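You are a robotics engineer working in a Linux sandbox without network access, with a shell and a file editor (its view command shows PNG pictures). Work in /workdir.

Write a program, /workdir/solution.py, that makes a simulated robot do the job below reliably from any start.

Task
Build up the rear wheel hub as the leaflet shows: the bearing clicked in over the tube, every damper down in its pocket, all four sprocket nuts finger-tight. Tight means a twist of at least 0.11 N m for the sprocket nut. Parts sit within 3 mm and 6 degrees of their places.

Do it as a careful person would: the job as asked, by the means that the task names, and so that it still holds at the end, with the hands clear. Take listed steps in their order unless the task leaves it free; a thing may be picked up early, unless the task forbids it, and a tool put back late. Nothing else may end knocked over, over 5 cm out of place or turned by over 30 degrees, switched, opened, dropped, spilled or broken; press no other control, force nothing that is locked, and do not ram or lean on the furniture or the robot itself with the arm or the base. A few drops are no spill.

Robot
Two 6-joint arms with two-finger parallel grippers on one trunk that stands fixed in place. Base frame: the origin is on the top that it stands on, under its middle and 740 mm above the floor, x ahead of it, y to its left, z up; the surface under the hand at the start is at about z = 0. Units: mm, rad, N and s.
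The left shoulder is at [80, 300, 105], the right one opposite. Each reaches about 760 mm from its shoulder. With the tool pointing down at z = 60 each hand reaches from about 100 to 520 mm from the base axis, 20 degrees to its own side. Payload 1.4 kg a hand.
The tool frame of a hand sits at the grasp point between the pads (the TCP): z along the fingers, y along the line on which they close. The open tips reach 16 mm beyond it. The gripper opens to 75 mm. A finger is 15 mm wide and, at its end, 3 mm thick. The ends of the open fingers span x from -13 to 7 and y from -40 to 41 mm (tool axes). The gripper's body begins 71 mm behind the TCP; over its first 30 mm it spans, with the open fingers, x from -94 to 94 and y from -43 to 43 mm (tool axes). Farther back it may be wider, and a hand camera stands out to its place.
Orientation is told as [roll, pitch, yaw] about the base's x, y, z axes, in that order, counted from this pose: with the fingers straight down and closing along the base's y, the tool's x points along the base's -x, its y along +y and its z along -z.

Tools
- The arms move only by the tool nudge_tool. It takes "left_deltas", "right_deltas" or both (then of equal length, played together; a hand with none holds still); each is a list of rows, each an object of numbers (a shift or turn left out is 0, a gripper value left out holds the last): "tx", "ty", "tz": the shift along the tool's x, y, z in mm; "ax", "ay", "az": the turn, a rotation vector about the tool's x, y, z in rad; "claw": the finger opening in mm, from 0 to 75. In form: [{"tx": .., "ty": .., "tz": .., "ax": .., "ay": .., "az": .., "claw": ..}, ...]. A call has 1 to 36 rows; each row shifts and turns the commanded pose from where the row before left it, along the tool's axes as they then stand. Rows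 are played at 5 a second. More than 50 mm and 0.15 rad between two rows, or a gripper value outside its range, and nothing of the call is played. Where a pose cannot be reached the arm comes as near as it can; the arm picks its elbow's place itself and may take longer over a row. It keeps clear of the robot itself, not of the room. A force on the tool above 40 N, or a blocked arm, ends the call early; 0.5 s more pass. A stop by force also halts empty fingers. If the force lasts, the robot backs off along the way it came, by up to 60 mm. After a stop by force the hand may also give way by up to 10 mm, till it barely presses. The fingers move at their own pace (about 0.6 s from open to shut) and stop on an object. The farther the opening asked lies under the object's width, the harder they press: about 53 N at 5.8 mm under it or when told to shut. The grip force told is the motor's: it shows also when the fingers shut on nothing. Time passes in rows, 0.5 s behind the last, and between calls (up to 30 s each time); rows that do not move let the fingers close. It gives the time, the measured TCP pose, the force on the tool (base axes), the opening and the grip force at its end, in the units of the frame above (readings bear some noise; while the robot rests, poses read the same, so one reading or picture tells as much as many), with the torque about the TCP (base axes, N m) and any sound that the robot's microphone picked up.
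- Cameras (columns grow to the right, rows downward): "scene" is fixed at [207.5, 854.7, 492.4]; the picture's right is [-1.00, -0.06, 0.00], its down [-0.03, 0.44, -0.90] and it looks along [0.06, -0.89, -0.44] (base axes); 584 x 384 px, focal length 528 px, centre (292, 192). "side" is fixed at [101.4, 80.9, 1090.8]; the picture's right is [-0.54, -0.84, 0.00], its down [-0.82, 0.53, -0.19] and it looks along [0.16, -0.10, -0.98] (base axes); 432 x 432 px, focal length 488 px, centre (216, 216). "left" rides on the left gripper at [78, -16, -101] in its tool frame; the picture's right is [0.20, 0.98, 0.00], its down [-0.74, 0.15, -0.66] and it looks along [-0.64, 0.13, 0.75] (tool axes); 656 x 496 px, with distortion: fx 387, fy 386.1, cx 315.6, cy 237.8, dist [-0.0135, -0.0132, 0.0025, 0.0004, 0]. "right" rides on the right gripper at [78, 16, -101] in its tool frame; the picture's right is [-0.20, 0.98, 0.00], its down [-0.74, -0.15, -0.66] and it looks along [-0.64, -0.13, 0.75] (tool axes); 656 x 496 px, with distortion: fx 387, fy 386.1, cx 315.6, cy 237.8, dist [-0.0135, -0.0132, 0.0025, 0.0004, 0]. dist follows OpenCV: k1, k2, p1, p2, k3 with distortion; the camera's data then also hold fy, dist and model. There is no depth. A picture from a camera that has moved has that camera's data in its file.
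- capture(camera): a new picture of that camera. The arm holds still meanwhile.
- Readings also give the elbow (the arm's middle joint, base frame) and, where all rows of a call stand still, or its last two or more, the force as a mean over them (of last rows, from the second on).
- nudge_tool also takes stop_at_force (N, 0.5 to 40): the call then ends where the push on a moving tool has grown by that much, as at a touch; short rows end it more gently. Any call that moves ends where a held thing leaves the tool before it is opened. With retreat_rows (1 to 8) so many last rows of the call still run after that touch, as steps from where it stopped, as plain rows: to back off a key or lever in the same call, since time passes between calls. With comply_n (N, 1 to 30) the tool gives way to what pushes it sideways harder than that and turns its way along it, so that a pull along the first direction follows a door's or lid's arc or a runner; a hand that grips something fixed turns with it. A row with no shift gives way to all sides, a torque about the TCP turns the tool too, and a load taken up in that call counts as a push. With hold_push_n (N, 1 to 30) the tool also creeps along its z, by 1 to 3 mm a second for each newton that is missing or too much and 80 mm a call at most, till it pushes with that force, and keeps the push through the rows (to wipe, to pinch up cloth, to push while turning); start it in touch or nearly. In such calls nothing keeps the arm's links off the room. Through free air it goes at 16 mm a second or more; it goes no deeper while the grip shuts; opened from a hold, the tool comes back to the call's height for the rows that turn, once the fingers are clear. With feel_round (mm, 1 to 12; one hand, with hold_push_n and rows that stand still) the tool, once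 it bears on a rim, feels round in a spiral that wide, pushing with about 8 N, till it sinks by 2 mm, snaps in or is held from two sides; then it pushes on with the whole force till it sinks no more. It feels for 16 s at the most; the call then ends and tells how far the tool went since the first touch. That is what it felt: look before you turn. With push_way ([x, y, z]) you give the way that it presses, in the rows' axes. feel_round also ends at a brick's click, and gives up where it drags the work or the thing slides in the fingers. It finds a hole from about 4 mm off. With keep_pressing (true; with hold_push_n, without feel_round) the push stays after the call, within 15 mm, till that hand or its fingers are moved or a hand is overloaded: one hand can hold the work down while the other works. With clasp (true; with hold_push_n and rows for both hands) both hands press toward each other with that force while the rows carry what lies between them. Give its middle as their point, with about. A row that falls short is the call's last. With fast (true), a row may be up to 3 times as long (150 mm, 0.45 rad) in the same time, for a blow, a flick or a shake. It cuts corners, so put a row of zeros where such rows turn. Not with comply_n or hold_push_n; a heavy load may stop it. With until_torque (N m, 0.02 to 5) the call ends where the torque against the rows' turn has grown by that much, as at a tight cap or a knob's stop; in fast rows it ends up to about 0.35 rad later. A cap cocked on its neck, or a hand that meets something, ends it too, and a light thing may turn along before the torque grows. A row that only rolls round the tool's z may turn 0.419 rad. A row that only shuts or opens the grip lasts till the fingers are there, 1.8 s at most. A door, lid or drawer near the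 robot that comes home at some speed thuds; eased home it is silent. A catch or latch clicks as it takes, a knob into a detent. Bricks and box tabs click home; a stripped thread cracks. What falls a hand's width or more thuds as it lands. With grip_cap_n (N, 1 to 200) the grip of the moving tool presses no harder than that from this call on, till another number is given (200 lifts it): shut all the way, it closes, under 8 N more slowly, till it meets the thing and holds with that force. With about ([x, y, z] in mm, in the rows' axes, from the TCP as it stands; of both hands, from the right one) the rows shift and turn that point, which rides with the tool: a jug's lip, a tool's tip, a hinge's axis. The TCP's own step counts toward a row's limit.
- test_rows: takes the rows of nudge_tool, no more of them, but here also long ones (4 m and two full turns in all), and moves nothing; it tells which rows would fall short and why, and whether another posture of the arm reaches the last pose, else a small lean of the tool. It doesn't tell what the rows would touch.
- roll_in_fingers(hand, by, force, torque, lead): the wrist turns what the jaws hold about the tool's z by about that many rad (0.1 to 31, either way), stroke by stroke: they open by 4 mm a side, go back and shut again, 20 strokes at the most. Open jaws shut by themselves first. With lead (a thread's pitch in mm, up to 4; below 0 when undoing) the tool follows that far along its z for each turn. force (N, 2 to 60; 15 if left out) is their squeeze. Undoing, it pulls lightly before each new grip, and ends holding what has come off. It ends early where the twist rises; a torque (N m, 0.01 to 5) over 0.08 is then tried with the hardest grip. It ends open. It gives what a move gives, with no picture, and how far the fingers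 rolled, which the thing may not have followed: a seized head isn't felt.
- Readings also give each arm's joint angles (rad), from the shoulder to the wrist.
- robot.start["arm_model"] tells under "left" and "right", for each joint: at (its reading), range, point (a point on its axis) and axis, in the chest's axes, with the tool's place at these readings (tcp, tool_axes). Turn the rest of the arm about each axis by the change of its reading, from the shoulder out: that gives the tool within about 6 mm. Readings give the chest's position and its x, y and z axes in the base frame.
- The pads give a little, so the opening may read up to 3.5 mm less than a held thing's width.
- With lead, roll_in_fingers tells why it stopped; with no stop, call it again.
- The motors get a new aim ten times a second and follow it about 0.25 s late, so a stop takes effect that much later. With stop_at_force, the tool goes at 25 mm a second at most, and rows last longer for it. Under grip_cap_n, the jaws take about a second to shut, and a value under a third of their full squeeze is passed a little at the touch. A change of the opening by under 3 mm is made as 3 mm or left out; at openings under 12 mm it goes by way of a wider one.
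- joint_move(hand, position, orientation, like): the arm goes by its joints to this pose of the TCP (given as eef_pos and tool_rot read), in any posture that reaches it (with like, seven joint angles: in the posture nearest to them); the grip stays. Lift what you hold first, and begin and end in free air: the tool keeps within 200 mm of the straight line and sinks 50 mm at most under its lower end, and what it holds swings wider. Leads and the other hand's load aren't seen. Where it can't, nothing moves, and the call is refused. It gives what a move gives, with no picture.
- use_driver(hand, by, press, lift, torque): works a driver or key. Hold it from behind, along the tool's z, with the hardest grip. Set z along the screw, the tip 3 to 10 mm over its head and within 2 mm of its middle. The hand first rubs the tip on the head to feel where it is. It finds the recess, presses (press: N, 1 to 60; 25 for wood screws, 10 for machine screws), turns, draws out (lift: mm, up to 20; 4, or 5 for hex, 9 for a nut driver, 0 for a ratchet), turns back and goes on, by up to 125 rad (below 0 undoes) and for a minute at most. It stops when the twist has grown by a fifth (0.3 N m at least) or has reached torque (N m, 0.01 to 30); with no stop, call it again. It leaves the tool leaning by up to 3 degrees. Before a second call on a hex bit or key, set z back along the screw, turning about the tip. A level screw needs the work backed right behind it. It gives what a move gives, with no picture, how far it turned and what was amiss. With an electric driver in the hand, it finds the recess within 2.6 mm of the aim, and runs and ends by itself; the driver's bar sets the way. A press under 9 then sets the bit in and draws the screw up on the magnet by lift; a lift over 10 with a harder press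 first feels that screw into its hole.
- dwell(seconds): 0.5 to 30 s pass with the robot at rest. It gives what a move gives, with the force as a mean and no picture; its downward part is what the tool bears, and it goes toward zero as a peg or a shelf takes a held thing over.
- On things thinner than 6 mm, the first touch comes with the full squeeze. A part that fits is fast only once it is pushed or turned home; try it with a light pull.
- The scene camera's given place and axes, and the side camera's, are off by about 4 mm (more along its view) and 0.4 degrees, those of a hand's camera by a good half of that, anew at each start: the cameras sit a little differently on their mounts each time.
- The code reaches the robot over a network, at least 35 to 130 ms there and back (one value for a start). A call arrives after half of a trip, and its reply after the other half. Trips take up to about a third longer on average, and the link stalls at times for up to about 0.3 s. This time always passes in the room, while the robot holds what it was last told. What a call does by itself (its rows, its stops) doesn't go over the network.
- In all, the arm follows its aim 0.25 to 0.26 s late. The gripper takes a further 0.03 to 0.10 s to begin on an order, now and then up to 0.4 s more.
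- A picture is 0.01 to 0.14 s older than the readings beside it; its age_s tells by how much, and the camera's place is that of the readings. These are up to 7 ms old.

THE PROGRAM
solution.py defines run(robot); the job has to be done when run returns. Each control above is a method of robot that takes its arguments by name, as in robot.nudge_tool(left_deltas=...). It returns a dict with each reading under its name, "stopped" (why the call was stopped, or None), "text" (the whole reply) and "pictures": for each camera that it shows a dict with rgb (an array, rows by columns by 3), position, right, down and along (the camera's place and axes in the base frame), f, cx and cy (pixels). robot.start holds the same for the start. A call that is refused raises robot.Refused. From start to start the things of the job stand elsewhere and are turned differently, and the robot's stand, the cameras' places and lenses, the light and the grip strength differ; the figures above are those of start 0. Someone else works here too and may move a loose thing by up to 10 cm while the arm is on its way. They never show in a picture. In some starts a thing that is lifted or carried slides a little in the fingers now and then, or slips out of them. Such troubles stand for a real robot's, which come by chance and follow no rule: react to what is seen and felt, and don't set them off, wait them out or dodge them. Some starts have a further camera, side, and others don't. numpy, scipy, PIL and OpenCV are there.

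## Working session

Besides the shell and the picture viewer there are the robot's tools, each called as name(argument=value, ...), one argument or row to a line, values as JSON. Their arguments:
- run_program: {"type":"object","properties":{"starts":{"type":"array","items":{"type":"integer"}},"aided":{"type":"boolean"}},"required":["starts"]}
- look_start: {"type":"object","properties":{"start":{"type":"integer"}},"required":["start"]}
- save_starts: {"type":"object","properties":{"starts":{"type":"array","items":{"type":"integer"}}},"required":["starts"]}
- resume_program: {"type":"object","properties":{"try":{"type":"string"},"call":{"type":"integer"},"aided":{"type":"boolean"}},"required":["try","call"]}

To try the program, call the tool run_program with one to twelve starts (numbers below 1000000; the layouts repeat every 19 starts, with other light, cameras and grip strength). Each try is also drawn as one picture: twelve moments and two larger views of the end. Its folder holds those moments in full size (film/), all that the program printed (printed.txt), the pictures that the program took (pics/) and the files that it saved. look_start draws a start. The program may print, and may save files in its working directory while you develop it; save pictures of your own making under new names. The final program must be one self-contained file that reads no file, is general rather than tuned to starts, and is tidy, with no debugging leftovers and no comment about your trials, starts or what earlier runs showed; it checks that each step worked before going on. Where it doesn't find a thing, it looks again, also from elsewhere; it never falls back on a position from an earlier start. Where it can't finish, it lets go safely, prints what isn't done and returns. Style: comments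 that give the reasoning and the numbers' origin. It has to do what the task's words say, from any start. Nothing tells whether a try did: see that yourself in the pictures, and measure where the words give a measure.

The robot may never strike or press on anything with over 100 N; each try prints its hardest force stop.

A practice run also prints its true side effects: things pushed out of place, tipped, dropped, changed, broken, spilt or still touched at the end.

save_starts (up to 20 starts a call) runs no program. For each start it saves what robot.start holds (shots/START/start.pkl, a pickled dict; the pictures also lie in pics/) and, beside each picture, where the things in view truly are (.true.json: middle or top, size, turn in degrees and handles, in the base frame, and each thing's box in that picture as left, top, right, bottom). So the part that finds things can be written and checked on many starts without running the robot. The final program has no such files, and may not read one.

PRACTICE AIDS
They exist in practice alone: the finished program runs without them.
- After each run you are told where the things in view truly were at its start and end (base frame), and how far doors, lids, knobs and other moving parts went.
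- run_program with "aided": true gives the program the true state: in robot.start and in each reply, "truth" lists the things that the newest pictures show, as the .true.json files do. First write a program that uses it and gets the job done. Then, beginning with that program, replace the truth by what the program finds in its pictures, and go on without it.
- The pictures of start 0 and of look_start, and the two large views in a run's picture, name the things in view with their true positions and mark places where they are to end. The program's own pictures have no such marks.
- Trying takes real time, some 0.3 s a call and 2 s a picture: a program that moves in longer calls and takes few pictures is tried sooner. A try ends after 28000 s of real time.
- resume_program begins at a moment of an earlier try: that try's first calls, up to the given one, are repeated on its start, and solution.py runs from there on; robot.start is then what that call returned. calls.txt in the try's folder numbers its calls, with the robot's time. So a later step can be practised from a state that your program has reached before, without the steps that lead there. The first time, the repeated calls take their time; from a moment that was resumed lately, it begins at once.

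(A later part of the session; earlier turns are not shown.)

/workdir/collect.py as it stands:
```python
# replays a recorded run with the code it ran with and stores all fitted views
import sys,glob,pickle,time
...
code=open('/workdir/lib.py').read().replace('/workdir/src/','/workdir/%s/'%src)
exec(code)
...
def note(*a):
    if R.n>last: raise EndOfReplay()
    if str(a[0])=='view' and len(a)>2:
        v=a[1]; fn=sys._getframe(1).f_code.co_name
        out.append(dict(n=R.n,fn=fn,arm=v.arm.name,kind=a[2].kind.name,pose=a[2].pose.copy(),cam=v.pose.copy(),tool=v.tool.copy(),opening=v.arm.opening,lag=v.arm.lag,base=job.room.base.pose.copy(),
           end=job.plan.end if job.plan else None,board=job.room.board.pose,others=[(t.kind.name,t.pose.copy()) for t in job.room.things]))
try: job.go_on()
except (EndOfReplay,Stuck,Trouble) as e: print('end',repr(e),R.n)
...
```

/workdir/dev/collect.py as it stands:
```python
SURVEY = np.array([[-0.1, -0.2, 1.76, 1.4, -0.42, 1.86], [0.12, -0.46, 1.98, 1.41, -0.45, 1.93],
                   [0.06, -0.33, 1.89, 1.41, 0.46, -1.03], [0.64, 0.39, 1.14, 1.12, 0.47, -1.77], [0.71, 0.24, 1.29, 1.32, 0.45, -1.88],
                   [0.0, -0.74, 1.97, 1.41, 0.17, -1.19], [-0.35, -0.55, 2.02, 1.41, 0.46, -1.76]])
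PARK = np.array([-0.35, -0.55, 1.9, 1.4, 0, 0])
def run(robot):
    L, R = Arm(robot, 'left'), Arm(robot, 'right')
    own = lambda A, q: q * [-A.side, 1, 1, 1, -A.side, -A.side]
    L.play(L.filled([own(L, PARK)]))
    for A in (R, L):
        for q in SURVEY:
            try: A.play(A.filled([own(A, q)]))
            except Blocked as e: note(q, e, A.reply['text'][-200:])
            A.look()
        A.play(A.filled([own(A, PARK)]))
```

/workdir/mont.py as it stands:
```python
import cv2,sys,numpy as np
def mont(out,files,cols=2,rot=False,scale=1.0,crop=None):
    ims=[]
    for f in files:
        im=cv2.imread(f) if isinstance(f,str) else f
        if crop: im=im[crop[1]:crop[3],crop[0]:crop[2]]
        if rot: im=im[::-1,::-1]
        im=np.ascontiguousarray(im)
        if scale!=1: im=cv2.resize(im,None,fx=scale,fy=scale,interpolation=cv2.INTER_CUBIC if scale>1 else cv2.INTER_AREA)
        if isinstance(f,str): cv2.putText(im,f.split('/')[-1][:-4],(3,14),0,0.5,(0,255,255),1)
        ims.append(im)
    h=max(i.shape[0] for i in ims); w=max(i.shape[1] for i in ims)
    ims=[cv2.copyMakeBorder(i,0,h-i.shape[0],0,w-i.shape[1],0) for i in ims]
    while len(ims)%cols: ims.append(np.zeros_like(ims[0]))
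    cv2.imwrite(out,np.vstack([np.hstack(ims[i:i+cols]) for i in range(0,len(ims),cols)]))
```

```bash
cd /workdir; tail -n +231 src/80_job.py; cat dev/record.py lib.py
```

```text
    def corrected(self, plan, aim, step):
        """The next aim. A fifth of the miss is left, since part of it is chance."""
        kind = plan.part.kind
        yaw = -0.7 * step[2] if kind in (DAMPER, CARRIER, SPROCKET) else 0.0
        rise = self.tool_over(plan, 0)[2, 3] - aim[2, 3]
        return shift(*-0.8 * step[3:5], rise) @ about(apply(aim @ plan.arm.hold, kind.middle), turn(Z, yaw)) @ aim

    def insert(self, plan):
        """Each move ends up to a millimetre off, more than most seats allow. So it pecks, looks and corrects."""
        arm, seat = plan.arm, plan.seat
        twist = seat.twist * np.array([1, 2, 3, 2, 1, 0, -1, -2, -3, -2, -1, 0]) / 3
        self.approach(plan)
        last, aim = None, self.tool_over(plan, 0)
        for _ in range(8):
            for stage, (depth, least) in enumerate(seat.stages):
                if stage:
                    arm.glide(shift(z=-depth) @ aim, 3.0)
                else:
                    self.peck(arm, last, aim, depth)
                step = self.standing(plan, least)
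                if -step[5] < least and np.linalg.norm(step[3:5]) < 2.2:
                    # Turned to and fro on a rim, a part rolls toward the hole's middle.
                    self.turn_held(arm, twist)
                    step = self.standing(plan, least)
                if -step[5] < least:
                    break
            else:
                self.room.assembly.append(plan.part)
                self.let_go(arm, plan.grip.width + 7)
                self.withdraw(arm, seat.entry + OVER_MOUTH)
                return
            last, aim = aim, self.corrected(plan, aim, step)
        raise Trouble("the %s doesn't go in" % plan.part.kind.name)

    def withdraw(self, arm, height):
        arm.back_off(shift(z=height) @ arm.wanted)
        arm.play(arm.filled([lifted(arm.goal, 0.08)] * 3), {0: OPEN})

    # ---- getting it home

    def secure(self, plan):
        """Makes sure that the part has gone home."""
        plan.part.pose = self.room.base.pose @ shift(z=-plan.seat.depth) @ plan.end
        # Black parts, and the tube deep in its bore, show too badly in their seats.
        (self.secure_by_feel if plan.part.kind in (TUBE, DAMPER, COLLAR) else self.secure_by_sight)(plan)
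        self.take_as_home(plan)

    def secure_by_feel(self, plan):
        high = plan.seat.depth - plan.seat.enough
        for beyond in (8, 12, 15):
            high = self.press(plan, high, beyond)
            if high < -5:
                self.room.assembly.remove(plan.part)
                self.lose(plan.part, "isn't in its seat")
            if high < 1.8:
                return
        raise Stuck("the %s is stuck short of its place" % plan.part.kind.name)

    def secure_by_sight(self, plan):
        part, felt = plan.part, None
        for presses in range(3):
            high, tilt = self.see_seated(plan)
            if part.kind is BEARING:
                # Before its click it stands 2.2 mm high, so without the sound the picture must be clear about it.
                clicked = any(arm.heard_click for arm in self.arms)
                home = clicked and (high or 0) < 2.5 or presses > 0 and high is not None and high < 0.6
            else:
                home = high is not None and high < 1.8 and tilt < 3.5 * DEG or felt is not None and abs(felt) < 1.8
            if home:
                return
            if presses == 2 or high is not None and tilt > 7 * DEG:
                break
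            felt = self.press(plan, plan.seat.depth - plan.seat.enough if high is None else high, 21 if part.kind is BEARING else 8)
        self.room.assembly.remove(part)
        part.flat = False
        raise Trouble("the %s is stuck short of its place" % part.kind.name)

    def take_as_home(self, plan):
        room, part, below = self.room, plan.part, self.room.base
        part.pose = below.pose @ shift(z=-plan.seat.depth) @ plan.end
        if part.kind is CARRIER:
            room.base, part.level = part, below.level + place(plan.end)[2] - plan.seat.depth
        elif part.kind is SPROCKET:
            room.things.remove(part)
            room.assembly.remove(part)
            below.kind = WHEEL

    def press(self, plan, high, beyond):
        """Pushes on a part's top with the fingertips. Returns how far above home they find it.

        high: how far above home it may stand. beyond: by how many mm the command may pass the tips; each adds 1.7 N.
        """
        way = self.planner.pressing(plan)
        if not way:
            raise Trouble("the %s can't be pressed" % plan.part.kind.name)
        arm, tool, over = way.arm, way.end @ way.grip.tool, max(high, 0) + 6
        self.planner.failures[arm, way.grip] += 1
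        self.travel(arm, lifted(arm.joints_for(shift(z=over) @ self.room.base.pose @ tool), 0.04), way.grip.opening)
        arm.glide(shift(z=over) @ self.room.base.pose @ tool, 6.0)
        self.see_base(arm.look())
        arm.take_up_lag()
        aim = self.room.base.pose @ tool
        arm.play(arm.joints_for(shift(z=[over, over]) @ aim))
        depth = min(beyond, 12) - max(high, 0)
        while True:
            arm.glide(shift(z=-depth) @ aim, 3.0)
            note("  press", float(depth), float(arm.lag), arm.reply[arm.name + "_contact_force"], arm.heard_click)
            if arm.heard_click or depth > beyond - 1 or arm.lag > beyond:
                break
            depth = min(depth + (3 if arm.lag > 4 else 8), beyond)
        view = arm.look()
        # The tips touch some 0.8 mm before their outline does.
        high = place(view.tool)[2] - place(self.fit_base(view, FLEX * arm.lag) @ tool)[2] - 0.8
        note("  felt", float(high), way.arm.name, round(way.grip.lean / DEG))
        self.withdraw(arm, depth + over)
        return high

    # ---- the nuts

    def start_nut(self, plan):
        """Stands the nut on its stud, where it drops by 4 mm if it is well centred, and starts its thread."""
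        arm, seat = plan.arm, plan.seat
        self.approach(plan)
        last, aim = None, self.tool_over(plan, 0)
        for _ in range(14):
            self.peck(arm, last, aim, seat.entry)
            step = self.standing(plan, seat.enough)
            if (-step[5] > seat.enough or np.linalg.norm(step[3:5]) < 1.5) and self.thread_takes(plan):
                return self.let_go(arm, NUT_CLEAR)
            last, aim = aim, self.corrected(plan, aim, step)
        raise Trouble("the nut doesn't take the thread")

    def thread_takes(self, plan):
        """Turns the nut under a push of some 8 N, and tells whether it then stays down under a pull of 10 N."""
        arm = plan.arm
        self.room.assembly.append(plan.part)
        self.turn_held(arm, -np.arange(1, 16) * 7 * DEG, np.clip(5 - arm.lag, 0, 3))
        before = self.offset(plan, arm.look())
        note("   turned", before[3:], "lag", float(arm.lag))
        arm.glide(shift(z=arm.lag + 6) @ arm.wanted, 4.0)
        after = self.offset(plan, arm.look())
        note("   pulled", after[3:], "lag", float(arm.lag))
        if after[5] - before[5] < 1.8 and after[5] < -1.5:
            arm.glide(shift(z=-4) @ arm.wanted, 4.0)
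            return True
        self.room.assembly.remove(plan.part)
        return False

    def screw(self, plan):
        """Runs the nut down in strokes, fast while it is well above the sprocket, and tightens it."""
        arm, grip, seat, nut = plan.arm, plan.grip, plan.seat, plan.part
        depth = np.clip(place(self.room.base.pose @ plan.end)[2] - place(nut.pose)[2], 2.5, seat.depth)
        onto = self.room.base.pose @ shift(z=-depth) @ plan.end @ grip.tool
        if np.linalg.norm(place(onto) - place(arm.wanted)) > 14:
            self.travel(arm, lifted(arm.joints_for(shift(z=16) @ onto), 0.03), NUT_CLEAR + 4)
            self.see_base(arm.look())
            onto = self.room.base.pose @ shift(z=-depth) @ plan.end @ grip.tool
            arm.glide(shift(z=14) @ onto)
            arm.glide(onto, 4.0)
        arm.trim, free, gain = np.zeros(6), 0.04, 0.0
        for _ in range(22):
            seen = self.nut_depth(plan, depth + gain)
            stalled = gain > 0 and seen is not None and seen - depth < 0.3 * gain
            depth = depth + gain if seen is None else seen
            nut.pose = self.room.base.pose @ shift(z=-depth) @ plan.end
            here = nut.pose @ turn(Z, yaw_of(inverse(nut.pose) @ arm.wanted @ inverse(grip.tool)))
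            able = able_turns(arm, grip, here, (0, -1), 0.035)
            back, fore = (np.cumprod(way).sum() * TURN_STEPS[1] for way in (able[:0:-1], able[1:]))
            if back + fore < 45 * DEG:
                raise Trouble("there is no room to turn the nut")
            # A light grip that meets the seat slips over the nut's corners; only a full one can tighten it.
            fast = depth < seat.depth - 0.7 and not stalled

            def turned(angles, lead, sink=0.0):
                return arm.joints_for(here @ shift(z=-sink - lead * (angles + back) / (2 * np.pi)) @ turn(Z, -angles) @ grip.tool)

            backs = np.linspace(0, -back, int(back / 0.4) + 2)[1:]
            arm.play(np.vstack([arm.goal, turned(np.r_[backs, -back, -back], 0)]), {0: NUT_CLEAR, len(backs) + 2: NUT_LIGHT * fast}, fast=True)
            if arm.opening < (NUT_LIGHT + 0.6 if fast else 7):
                self.room.assembly.remove(nut)
                self.lose(nut, "has come off its stud")
            fores = np.linspace(-back, fore, int((back + fore) / (0.4 if fast else 0.12)) + 2)[1:]
            options = {"fast": True, "until_torque": 0.3} if fast else {"until_torque": 0.15}
            gain = PITCH * (back + fore) / (2 * np.pi)
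            # One that stays at the top of its stud hasn't found the thread, and gets a push.
            if arm.play(turned(np.r_[fores, fore], PITCH, 4.0 * (stalled and depth < 7)), **options):
                free = min(arm.twist, 0.07) if fast else free
                note("  stroke", round(back / DEG), round(fore / DEG), fast, arm.opening, arm.twist)
            elif self.tighten(plan, free):
                depth = self.nut_depth(plan, seat.depth - 1)
                arm.set_claw(NUT_CLEAR)
                if depth is not None and depth < seat.depth - 1.5:
                    raise Trouble("the nut jams on its stud")
                nut.pose = self.room.base.pose @ shift(z=-seat.depth) @ plan.end
                return self.withdraw(arm, 16)
        raise Trouble("the nut doesn't come tight")

    def tighten(self, plan, free):
        """Goes on in small steps, and tells whether the nut is tight. free: the twist that is read while it spins.

        The task asks for 0.11 N m. The wheel starts to turn along on its mat at about 0.3 N m.
        """
        arm, start, opening = plan.arm, self.fit_base(plan.arm.look()), plan.arm.opening
        for _ in range(7):
            axis = place(arm.wanted @ inverse(plan.grip.tool))
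            path = arm.joints_for(about(axis, turn(Z, [-0.06, -0.06])) @ arm.wanted)
            if joint_room(path).min() < 0.0:
                return False
            arm.play(path)
            twist, along = arm.twist - free, -yaw_of(inverse(start) @ self.fit_base(arm.look()))
            note("  tighten", arm.twist, "free", free, "along", float(along / DEG), arm.opening)
            # A nut that forces the full grip apart, or drags the wheel round, won't take much more.
            if twist > 0.22 or twist > 0.14 and (arm.opening > opening + 0.6 or along > 3 * DEG):
                return True
            if along > 6 * DEG:
                break
        return False


def run(robot):
    job = Job(robot)
    try:
        job.build()
    except (Stuck, Trouble) as trouble:
        job.give_up()
        print("stopped: %s. Not done: %s." % (trouble, ", ".join(kind.name for kind in job.to_do)))
    job.finish()


# ---- development only: records every call and reply
import pickle as _pickle, sys as _sys, time as _time, traceback as _traceback, io as _io, os as _os
_run = run
class _Recorder:
    def __init__(s, robot):
        s.robot, s.Refused, s.start = robot, robot.Refused, robot.start
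        s.file = open('calls.pkl', 'wb'); s.n = 0; s.t0, s.troubles = _time.time(), 0; s.dump('start', {}, robot.start)
    def dump(s, name, kw, r):
        if isinstance(r, dict) and r.get('pictures'):
            r = dict(r, pictures={k: dict(p, rgb=cv2.imencode('.png', p['rgb'])[1]) for k, p in r['pictures'].items() if k in ('left', 'right')})
        _pickle.dump((name, kw, r), s.file); s.file.flush()
    def __getattr__(s, name):
        def call(**kw):
            if _time.time() - s.t0 > 4500 or s.troubles > 7: raise RuntimeError('watchdog')
            s.n += 1
            try: r = getattr(s.robot, name)(**kw)
            except s.Refused as e:
                s.dump(name, kw, 'REFUSED ' + str(e)); raise
            s.dump(name, kw, r)
            extra = [l for l in r['text'].split('\n') if l and not l.startswith(('left_', 'right_', 'chest', 'time_s', 'every row', 'left joints', 'right joints', 'stops so far'))]
            if extra and name not in ('capture',): note('    >', name, ' / '.join(extra)[:400])
            return r
        return call
class _P(_pickle.Pickler):
    def persistent_id(s, o):
        if isinstance(o, Kind): return ('kind', o.name)
        if isinstance(o, Seat): return ('seat', [k.name for k, v in SEATS.items() if v is o][0])
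        if type(o).__name__ in ('_Recorder', 'Replay'): return ('robot', 0)
        if isinstance(o, type) and globals().get(o.__name__) is o and o.__module__ == Kind.__module__: return ('class', o.__name__)
        if isinstance(o, HandView):
            return ('view', o.arm.name, o.joints, o.finger_solids, dict(o.picture, rgb=cv2.imencode('.png', o.picture['rgb'])[1].tobytes()), id(o))
def _save(job, name):
    with open(name + '.ck', 'wb') as f: _P(f).dump((_rec.n, job.__dict__))
    note('checkpoint', name)
def _load(path, robot, cls):
    views = {}
    class U(_pickle.Unpickler):
        def persistent_load(s, p):
            if p[0] == 'kind': return globals()[p[1].upper()]
            if p[0] == 'robot': return robot
            if p[0] == 'seat': return SEATS[globals()[p[1].upper()]]
            if p[0] == 'class': return globals()[p[1]]
            if p[5] not in views:
                v = HandView.__new__(HandView); pic = dict(p[4], rgb=cv2.imdecode(np.frombuffer(p[4]['rgb'], np.uint8), 1))
                View.__init__(v, pic, None); v.arm, v.joints, v.finger_solids, v.picture = p[1], p[2], p[3], pic; views[p[5]] = v
            return views[p[5]]
    n, d = U(open(path, 'rb')).load(); job = cls.__new__(cls); job.__dict__.update(d)
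    if robot is not None: robot.n = n
    for v in views.values(): v.arm = [a for a in job.arms if a.name == v.arm][0]; v.behind([])
    return job
_shots = {}
def _view(view, *things):
    sc = 2; key = _rec.n
    im = _shots.get(key)
    if im is None: _shots.clear(); im = _shots[key] = cv2.resize(view.rgb[:, :, ::-1], None, fx=sc, fy=sc, interpolation=cv2.INTER_CUBIC)
    for thing in things:
        E = carried(thing.pose, view.edges_of(thing.kind.shape, thing.pose))
        for u in (view.pixels(E[:, :3]) + .5) * sc - .5 if len(E) else []:
            cv2.circle(im, (int(u[0] * 16), int(u[1] * 16)), 14, (0, 0, 255) if thing.kind in RESTS else (0, 255, 0), -1, cv2.LINE_AA, 4)
    cv2.imwrite('o%04d.jpg' % key, im[:780][::-1, ::-1], [cv2.IMWRITE_JPEG_QUALITY, 80])
def run(robot):
    global note, _rec
    _rec = rec = _Recorder(robot); log = open('log.txt', 'w'); t0 = _time.time()
    np.set_printoptions(suppress=True, linewidth=250, precision=2, legacy='1.25')
    def note(*a):
        if str(a[0]) == 'view': return _view(*a[1:])
        if str(a[0]) == 'TROUBLE': rec.troubles += 1
        if str(a[0]) == 'save': rec.troubles = 0; return _save(*a[1:])
        print('[%d %ds]' % (rec.n, _time.time() - t0), *[round(x, 2) if isinstance(x, float) else x for x in a], file=log, flush=True)
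    try: _run(rec)
    except Exception:
        note(_traceback.format_exc()); print(_traceback.format_exc()[-120:])
    note('end')
# dev: loads all src parts into this namespace
import glob,pickle,json,time
for _f in sorted(glob.glob('/workdir/src/[1-9]*.py')): exec(compile(open(_f).read(),_f,'exec'))
np.set_printoptions(suppress=True,linewidth=200,precision=2)
from mont import mont
def tool_of(p,R):
    T=shift(*p); T[:3,:3]=R; return T
def dots(v,edges,sc=2,col=(0,255,0),im=None,gm=1):
    if im is None: im=cv2.resize((255*(v.rgb[:,:,::-1]/255)**gm).astype(np.uint8),None,fx=sc,fy=sc,interpolation=cv2.INTER_CUBIC)
    if len(edges):
      for u in (v.pixels(edges[:,:3])+.5)*sc-.5:
        if abs(u).max()<5000: cv2.circle(im,(int(round(u[0]*16)),int(round(u[1]*16))),12,col,-1,cv2.LINE_AA,4)
    return im
def overlay(v,shape,pose,sc=2,col=(0,255,0),im=None,gm=1): return dots(v,carried(pose,v.edges_of(shape,pose)),sc,col,im,gm)
def around(v,im,p,sc,half):
    u=(v.pixels(np.array(p,float))*sc).astype(int); h=int(half*sc); b=cv2.copyMakeBorder(im,3000,3000,3000,3000,0) if (u<h).any() or u[0]+h>im.shape[1] or u[1]+h>im.shape[0] else None
    if b is not None: u=np.clip(u,-2000,3000)+3000; im=b
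    return im[u[1]-h:u[1]+h,u[0]-h:u[0]+h].copy()
def shape_ba(make,g0,items,spread,reaches,gsd):
    """items: list of [views, pose, expected]; refines shared shape parameters g and poses"""
    g=np.array(g0,float); P6=np.diag(np.array(spread,float)**-2.)
    for reach in reaches:
        H=np.diag(np.array(gsd,float)**-2.); b=H@(g-g0); keep=[]; shares=[]
        for it in items:
            views,pose,exp=it[:3]; A=P6.copy(); bx=P6@difference(pose,exp); B=np.zeros((6,len(g)))
            for v in views:
                full=make(g,v); eye=apply(inverse(pose),place(v.pose)); E=v.edges_of(full,pose)
                if len(E)<3: continue
                d=np.linalg.norm(E[:,None,:3]-full.edges[None,:,:3],axis=2) if len(full.inner)==0 else np.linalg.norm(E[:,None,:3]-np.vstack([full.edges,full.inner])[None,:,:3],axis=2)
                idx=d.argmin(1); ok=d.min(1)<1e-6; E=E[ok]; idx=idx[ok]
                px,n,found=v.match(carried(pose,E),reach); f=Fit.__new__(Fit); f.pose=pose
                e,J=f.linearised(v,E[found,:3],px[found],n[found]); w=1/(1+(e/max(.5,reach/4))**2); shares.append(np.exp(-e**2).sum()/len(E))
                Jg=[]
                for j in range(len(g)):
                    s2=make(g+np.eye(len(g))[j]*.01,v); Jg.append((f.linearised(v,np.vstack([s2.edges,s2.inner])[idx][found,:3],px[found],n[found])[0]-e)/.01)
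                Jg=np.array(Jg).T; A+=J.T@(J*w[:,None]); bx+=J.T@(w*e); B+=J.T@(Jg*w[:,None]); H+=Jg.T@(Jg*w[:,None]); b+=Jg.T@(w*e)
            Ai=np.linalg.inv(A); H-=B.T@Ai@B; b-=B.T@Ai@bx; keep.append((Ai,B,bx))
        dg=-np.linalg.solve(H,b); g=g+dg
        for it,(Ai,B,bx) in zip(items,keep): it[1]=moved(it[1],-Ai@(bx+B@dg))
    print('share',np.mean(shares).round(2),np.min(shares).round(2),g)
    return g
def load_calls(folder):
    out=[]; f=open(f'/workdir/runs/{folder}/calls.pkl','rb')
    while True:
        try: n,kw,r=pickle.load(f)
        except EOFError: return out
        if isinstance(r,dict) and r.get('pictures'):
            for p in r['pictures'].values(): p['rgb']=cv2.imdecode(p['rgb'],1)
        out.append((n,kw,r))
class EndOfReplay(BaseException): pass
class Replay:
    """plays back a recorded run; strict=False ignores differing arguments"""
    class Refused(Exception): pass
    def __init__(s,folder,strict=False):
        s.calls=load_calls(folder); s.start=s.calls[0][2]; s.n=0; s.strict=strict
    def __getattr__(s,name):
        def call(**kw):
            if s.n+1>=len(s.calls) or s.calls[s.n+1][0]!=name: raise EndOfReplay(s.n)
            s.n+=1; r=s.calls[s.n][2]
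            if isinstance(r,str): raise s.Refused(r)
            return r
        return call
def survey_views(folder):
    R=Replay(folder); arms={k:Arm(R,k) for k in ('left','right')}; views=[]; truth={}
    for n,kw,r in R.calls:
        for t in (r.get('truth') or []) if isinstance(r,dict) else []: truth[(t['name'],tuple(t['centre']))]=t
        if n=='capture':
            a=arms[kw['camera']]; R.calls[R.n+1:R.n+1]=[]; p=r['pictures'][a.name]
            a.joints=backward(a.side,camera_pose(p)@inverse(a.mount)); views.append(HandView(a,p))
    return R,list(arms.values()),views,list(truth.values())
def note(*a): print(*a)
NAMES={'black rubber damper':'damper','sprocket nut':'nut','long distance tube':'tube','sprocket carrier':'carrier','gold sprocket':'sprocket','short black axle collar':'collar','orange wheel bearing':'bearing','rear wheel hub':'hub','hub parts board':'board'}
def calibrated(s):
    R,arms,views,truth=survey_views(f'007_start{s}')
    A,P=pickle.load(open(f'/workdir/runs/007_start{s}/cal.pkl','rb'))
    for a,(e,f) in zip(arms,A): a.errors,a.fingers=e,f
    L={k:Thing(k,P[k.name]) for k in (BOARD,HUB,CARRIER,SPROCKET)}
    b=[t for t in truth if 'board' in t['name']][0]['centre']; W=L[BOARD].pose@shift(-b[0],-b[1],0)
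    T=[(NAMES[t['name']],apply(W,t['centre']),t) for t in truth if NAMES.get(t['name']) in ('damper','nut','tube','collar','bearing')]
    for v in views: v.behind([L[HUB],L[CARRIER],L[SPROCKET]])
    return arms,views,L,T,W
def bench_for(s):
    """room with the parts found in a recorded survey (cached)"""
    import os
    arms,views,L,T,W=calibrated(s); board=L[BOARD]; room=Room()
    room.things+=[board,L[HUB],L[CARRIER],L[SPROCKET],find_leaflet(views,board)]
    f=f'/workdir/runs/007_start{s}/parts.pkl'
    if not os.path.exists(f):
        F=find_parts(views,views,board,L[HUB].pose,room.besides(board),[TUBE,BEARING,COLLAR]+[DAMPER,NUT]*4)
        pickle.dump([(p.kind.name,p.pose) for p in F],open(f,'wb'))
    K={k.name:k for k in RESTS}; parts=[Thing(K[n],p) for n,p in pickle.load(open(f,'rb'))]
    room.things+=parts; room.board,room.base,room.assembly=board,L[HUB],[L[HUB]]
    room.things.append(Thing(BARS,shift(*place(L[SPROCKET].pose)[:2],BOARD_TOP)))
    return arms,room,L,parts
_note=note
exec(open('/workdir/dev/record.py').read())
def ck(path,cls=None): return _load('/workdir/runs/'+path+'.ck',None,cls or Job)
def recorded(folder,want=lambda d:True):
    """(record, View) for the views that collect.py stored"""
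    C=load_calls(folder); D=pickle.load(open(f'/workdir/runs/{folder}/views.pkl','rb')); K={k.name:k for k in (*RESTS,HUB,CARRIER,SPROCKET,WHEEL,BOARD,BARS,LEAFLET,STAND)}
    for d in D:
        if want(d):
            v=View(C[d['n']][2]['pictures'][d['arm']],d['cam'],[(finger_solids(d['opening']),d['tool'])]); v.tool=d['tool']; d['K']=K[d['kind']]; d['things']=[Thing(K[n],p) for n,p in d['others']]
            yield d,v
```

```bash
cd /workdir; cat lg.sh cl.py ov.py collect.py | head -90; ./lg.sh 036_start56 470 560
```

```text
#!/bin/bash
# lg.sh RUN from to [exclude-regex]: log lines by call number
awk -v a=$2 -v b=$3 '{n=substr($1,2)+0} n>=a && n<=b' /workdir/runs/$1/log.txt | grep -v "nudge_tool stops so far: [0-9]*, the hardest at [0-9]* N$" | grep -v "${4:-XXXX}" | sed 's/  */ /g' | cut -c1-${W:-190}
from lib import *
import sys
C=load_calls(sys.argv[1]); a,b=int(sys.argv[2]),int(sys.argv[3])
for n in range(a,b+1):
    name,kw,r=C[n]
    if name!='nudge_tool': print(n,name); continue
    h='left' if 'left_deltas' in kw else 'right'; rows=kw[h+'_deltas']
    print(n,h[0],len(rows),{k:v for k,v in kw.items() if 'deltas' not in k},[(i,round(x['claw'],1)) for i,x in enumerate(rows) if 'claw' in x],'->',r[h+'_eef_pos'],r[h+'_tool_rot'],'F',r[h+'_contact_force'],'T',r[h+'_ft_torque'],'w',r[h+'_gripper_width'],r[h+'_gripper_force'],(r['stopped'] or '')[:60])
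    if len(sys.argv)>4:
        for x in rows: print('      ',np.array([x[k] for k in('tx','ty','tz','ax','ay','az')]))
        print('    joints',r[h+'_joint angles'])
import sys,glob
from mont import mont
d=sys.argv[1]; d=glob.glob(f'/workdir/runs/{d}*')[0]; fs=[f'{d}/o{int(n):04d}.jpg' for n in sys.argv[2:]]
mont('/workdir/v/a.png',fs,cols=2 if len(fs)<5 else 3,crop=(330,150,1030,780),scale=1.0 if len(fs)<5 else 0.75)
# replays a recorded run with the code it ran with and stores all fitted views
import sys,glob,pickle,time
src,folder=sys.argv[1:3]
code=open('/workdir/lib.py').read().replace('/workdir/src/','/workdir/%s/'%src)
exec(code)
R=Replay(folder); job=_load(f'/workdir/runs/{folder}/survey.ck',R,Job); out=[]; last=int(sys.argv[3]) if len(sys.argv)>3 else 1e9
def note(*a):
    if R.n>last: raise EndOfReplay()
    if str(a[0])=='view' and len(a)>2:
        v=a[1]; fn=sys._getframe(1).f_code.co_name
        out.append(dict(n=R.n,fn=fn,arm=v.arm.name,kind=a[2].kind.name,pose=a[2].pose.copy(),cam=v.pose.copy(),tool=v.tool.copy(),opening=v.arm.opening,lag=v.arm.lag,base=job.room.base.pose.copy(),
           end=job.plan.end if job.plan else None,board=job.room.board.pose,others=[(t.kind.name,t.pose.copy()) for t in job.room.things]))
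try: job.go_on()
except (EndOfReplay,Stuck,Trouble) as e: print('end',repr(e),R.n)
pickle.dump(out,open(f'/workdir/runs/{folder}/views.pkl','wb')); print(folder,len(out))
[471 2023s] stroke 231 0 True 15.4 -0.02
[472 2025s] base wheel 0.7 130 [-0.03 0.09 0.22 1.01 0.27 0.08]
[472 2025s] nut depth 9.26 guess 9.46 0.7 0.8 15.4 -0.02
[474 2043s] stroke 231 0 True 16.0 0.02
[475 2045s] base wheel 0.67 125 [-0.07 0.16 -0.21 0.29 -0.3 0.38]
[475 2045s] nut depth 10.06 guess 10.06 0.71 0.8 16.0 0.02
[477 2070s] stroke 231 0 True 15.4 0.02
[478 2072s] base wheel 0.69 126 [-0.06 0.13 -0.71 0.27 0.18 0.07]
[478 2073s] nut depth 10.86 guess 10.87 0.74 0.81 15.4 0.02
[480 2107s] stroke 231 0 True 15.4 0.06
[481 2110s] base wheel 0.68 126 [-0.04 0.13 -0.38 -0.01 0.57 0.11]
[481 2110s] nut depth 11.61 guess 11.66 0.71 0.77 15.4 0.06
[483 2232s] stroke 231 0 False 15.1 0.08
[484 2234s] base wheel 0.7 129 [ 0.01 0.17 0.11 0.12 0.46 -0.04]
[484 2235s] nut depth 12.86 guess 12.42 0.69 0.82 15.1 0.08
[486 2261s] > nudge_tool stopped in row 3 (left hand): the torque grew by the amount asked; the commanded pose is now the measured one
[487 2263s] base wheel 0.68 131 [ 0.06 -0.08 2.09 1.52 1.81 0.86]
[489 2270s] base wheel 0.68 125 [ 0.06 -0.15 0.6 0.72 0.46 0.73]
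[489 2270s] tighten 0.1 free 0.06 along 1.49 12.0
[491 2278s] base wheel 0.69 127 [ 0.05 -0.14 0.7 1.47 1.1 0.86]
[491 2278s] tighten 0.19 free 0.06 along 1.39 12.0
[493 2286s] base wheel 0.7 135 [ 0.06 -0.12 0.53 1.39 0.9 1.06]
[493 2286s] tighten 0.23 free 0.06 along 1.56 12.0
[495 2293s] base wheel 0.71 140 [ 0.09 -0.11 0.46 1.91 1.15 1.04]
[495 2293s] tighten 0.27 free 0.06 along 1.63 12.0
[497 2301s] base wheel 0.71 137 [ 0.12 -0.13 0.13 1.88 0.88 1.09]
[497 2301s] tighten 0.45 free 0.06 along 1.97 12.3
[498 2304s] base wheel 0.71 138 [ 0.11 -0.11 0.15 1.72 0.79 1.14]
[498 2304s] nut depth 12.09 guess 11.2 0.66 0.67 12.3 0.45
[501 2311s] checkpoint left4
[501 2311s] PLAN nut [ 451. -337. 7.] 0 right lean -12 cost 6.62 True [ 32. -32. 48.]
[506 2319s] see nut 95 0.86 True True [-0.13 -0.03 9.43 0.38 3.08 -0.02] z 0.28
[512 2327s] took nut 13.7 [ 0.15 -0.06 -0.01 0.49 0.57 0.04]
[514 2331s] held nut 0.71 58 0.78 [-0.2 -0. -0.32 -0.26 -0.16 -0.06] 13.7
[514 2331s] onward True 5.5 [ 32. -32. 48.] 0
[517 2339s] held nut 0.69 45 0.7 [-0.13 -0.73 0.06 -0.23 -0.1 -0. ] 13.7
[517 2339s] base wheel 0.85 138 [ 0.01 0.01 0.39 -1.28 -0.23 1.31]
[519 2343s] held nut 0.72 46 0.7 [-0.05 0.72 0.46 0.24 0.07 0.01] 13.7
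[519 2343s] base wheel 0.84 129 [-0.01 0.02 0.1 -0.9 0.38 0.8 ]
[519 2343s] trim [-6.52 6.72 7.15]
[521 2350s] held nut 0.7 40 0.66 [-0.06 -0.07 0.23 -0.09 -0.01 -0.04] 13.7
[521 2350s] base wheel 0.84 128 [-0.15 0.11 0.26 -0.61 -0.21 0.81]
[521 2350s] stands [ 0.6 -0.16 -0.81 -0.47 0.82 -4.91] lag 3.65 [2.9, 3.5, 10.7]
[523 2365s] base wheel 0.78 91 [-0.16 0.13 -0.05 1.82 -0.8 0.25]
[523 2365s] turned [ 0.36 0.75 -5.8 ] lag 3.56
[525 2371s] base wheel 0.79 100 [-0.37 0.45 -0.01 1.59 -0.65 2.75]
[525 2371s] pulled [ 0.29 0.67 -5.76] lag -3.13
[528 2380s] base wheel 0.77 91 [ 0.03 -0.05 0.05 2.34 -0.48 1.53]
[528 2380s] nut depth 5.47 guess 5.26 0.7 0.8 20.7 -0.01
[530 2400s] stroke 132 42 True 15.4 -0.01
[531 2403s] base wheel 0.74 125 [-0.17 -0.03 1.6 3. -3.56 1.88]
[531 2403s] nut depth 6.1 guess 6.07 0.79 0.87 15.4 -0.01
[532 2417s] TROUBLE the nut has come off its stud
[535 2443s] at [263.73 -39.99 15. ] 1 10 nut 0 14 0.52 False
[535 2448s] at [230.25 72.25 15. ] 1 10 nut 100 25 0.61 True
[535 2457s] seek ['nut'] right [118. -39. 207.] [('nut', array([224., 68., 19.]), 100)]
[535 2458s] PLAN nut [470. -98. 19.] 0 right lean -16 cost 6.9 True [ 32. -32. 48.]
[538 2522s] see nut 68 0.76 True True [ 0.14 0.17 0.35 -0.36 3.01 -0.31] z 11.99
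[546 2534s] took nut 13.7 [-0.18 0.15 -0.23 -0.07 0.21 0. ]
[548 2539s] held nut 0.76 48 0.72 [-0.04 -1.38 -0.88 -0.29 -0.1 0.13] 13.7
[548 2539s] onward True 5.91 [ 32. -32. 48.] 0
[551 2546s] held nut 0.7 58 0.79 [-0.15 1.01 0.87 0.14 0.03 0.06] 13.7
[551 2546s] base wheel 0.12 18 [-0.02 -0.01 -1.04 -4.33 4.42 0.23]
[551 2547s] base wheel 0.15 22 [ -0.03 0.01 0.05 -11.23 4.26 -0.02]
[551 2547s] TROUBLE the wheel isn't where it was
[558 2566s] seek ['wheel'] left [179. 124. 225.] [('wheel', array([279., 22., 90.]), 0)]
[558 2566s] onward True 4.63 [ 32. -32. 48.] 0
```

```bash
cd /workdir; python3 cl.py 036_start56 526 534 v | cut -c1-260; python3 ov.py 036_start56 528 531 535 551
```

```text
526 r 2 {} [] -> [286.0, 21.0, 122.8] [-0.017, -0.169, 0.197] F [2.4, 3.4, 3.7] T [0.01, -0.1, 0.03] w 13.7 59.7 
       [ 0.36  0.04  1.97  0.    0.   -0.  ]
       [ 0.36  0.04  1.97  0.    0.   -0.  ]
    joints [0.937, 0.503, 0.0, 1.183, 1.342, 1.698, 0.735]
527 r 2 {} [(0, 21.0)] -> [286.0, 21.1, 122.9] [-0.019, -0.171, 0.197] F [0.2, -0.4, 0.4] T [0.01, 0.01, -0.01] w 20.7 0.0 
       [0. 0. 0. 0. 0. 0.]
       [0. 0. 0. 0. 0. 0.]
    joints [0.937, 0.503, 0.0, 1.183, 1.342, 1.7, 0.733]
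528 capture
529 r 9 {'fast': True} [(0, 21.0), (8, 10.5)] -> [295.8, 13.3, 115.0] [0.044, -0.232, 2.482] F [1.7, 0.1, 0.5] T [0.04, 0.03, 0.05] w 15.4 60.8 
       [-3.8  -7.71  8.05  0.    0.    0.  ]
       [-2.35 -2.08  0.87 -0.08  0.   -0.38]
       [-0.31 -0.84  0.11 -0.08 -0.   -0.38]
       [-0.28 -0.83  0.08 -0.08 -0.   -0.38]
       [-0.27 -0.8   0.04 -0.08 -0.   -0.38]
       [-0.29 -0.78  0.01 -0.08 -0.   -0.37]
       [-0.31 -0.78 -0.01 -0.08 -0.   -0.37]
       [0. 0. 0. 0. 0. 0.]
       [0. 0. 0. 0. 0. 0.]
    joints [0.937, 0.52, 0.0, 1.185, 1.475, 1.337, -1.553]
530 r 9 {'fast': True, 'until_torque': 0.3} [] -> [283.8, 22.2, 115.9] [-0.033, -0.124, -0.529] F [-4.3, -1.2, 0.5] T [0.18, 0.05, -0.01] w 15.4 60.2 
       [0.02 0.82 0.15 0.08 0.   0.37]
       [0.   0.81 0.13 0.08 0.   0.37]
       [-0.02  0.83  0.1   0.08  0.    0.37]
       [-0.03  0.87  0.07  0.08  0.    0.37]
       [-0.01  0.89  0.04  0.08  0.    0.37]
       [0.02 0.9  0.01 0.08 0.   0.37]
       [ 0.03  0.88 -0.02  0.08  0.    0.37]
       [ 0.01  0.86 -0.02  0.08  0.    0.37]
       [ 0. -0.  0.  0.  0.  0.]
    joints [0.908, 0.517, 0.0, 1.192, 1.449, 1.698, 1.44]
531 capture
532 r 11 {'fast': True} [(0, 21.0), (10, 10.5)] -> [302.2, 6.3, 114.4] [0.042, -0.209, 2.429] F [1.6, 1.4, 1.6] T [-0.04, -0.01, 0.0] w 10.4 0.0 
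       [ 0. -0.  0.  0.  0.  0.]
       [-5.72 -2.36  0.83 -0.07 -0.   -0.37]
       [-0.32 -0.79  0.15 -0.08 -0.   -0.37]
       [-0.32 -0.81  0.13 -0.08 -0.   -0.37]
       [-0.3  -0.82  0.11 -0.08 -0.   -0.37]
       [-0.27 -0.81  0.07 -0.08 -0.   -0.36]
       [-0.26 -0.78  0.04 -0.08 -0.   -0.36]
       [-0.27 -0.76  0.01 -0.08 -0.   -0.36]
       [-0.29 -0.75 -0.01 -0.08 -0.   -0.36]
       [0. 0. 0. 0. 0. 0.]
       [0. 0. 0. 0. 0. 0.]
    joints [0.922, 0.51, 0.0, 1.203, 1.457, 1.358, -1.515]
533 test_rows
534 r 19 {} [(15, 75.0)] -> [204.4, -29.8, 115.3] [-0.072, -0.084, 0.435] F [-2.9, -3.5, 0.9] T [0.13, -0.05, -0.09] w 75.0 0.0 
       [0. 0. 0. 0. 0. 0.]
       [0. 0. 0. 0. 0. 0.]
       [-0.6   9.69 -3.17  0.01  0.02  0.13]
       [ 0.05  9.66 -3.08  0.02  0.02  0.13]
       [ 0.7   9.52 -2.97  0.02  0.02  0.13]
       [ 1.3   9.27 -2.83  0.02  0.01  0.13]
       [ 1.85  8.93 -2.68  0.02  0.01  0.13]
       [ 2.34  8.5  -2.51  0.02  0.01  0.13]
       [ 2.75  8.01 -2.34  0.02  0.    0.13]
       [ 3.06  7.45 -2.16  0.02 -0.    0.13]
       [ 3.28  6.85 -1.98  0.02 -0.    0.13]
       [ 3.4   6.23 -1.81  0.02 -0.01  0.13]
       [ 3.42  5.6  -1.64  0.02 -0.01  0.13]
       [ 3.33  4.98 -1.48  0.02 -0.01  0.13]
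       [ 3.15  4.38 -1.33  0.02 -0.02  0.13]
       [ 2.87  3.83 -1.2   0.01 -0.02  0.13]
       [ 2.51  3.33 -1.08  0.01 -0.02  0.13]
       [ 3.19  2.49 34.46  0.07  0.09 -0.01]
       [0. 0. 0. 0. 0. 0.]
    joints [1.054, 0.243, 0.0, 1.58, 1.292, 1.677, 0.621]
```

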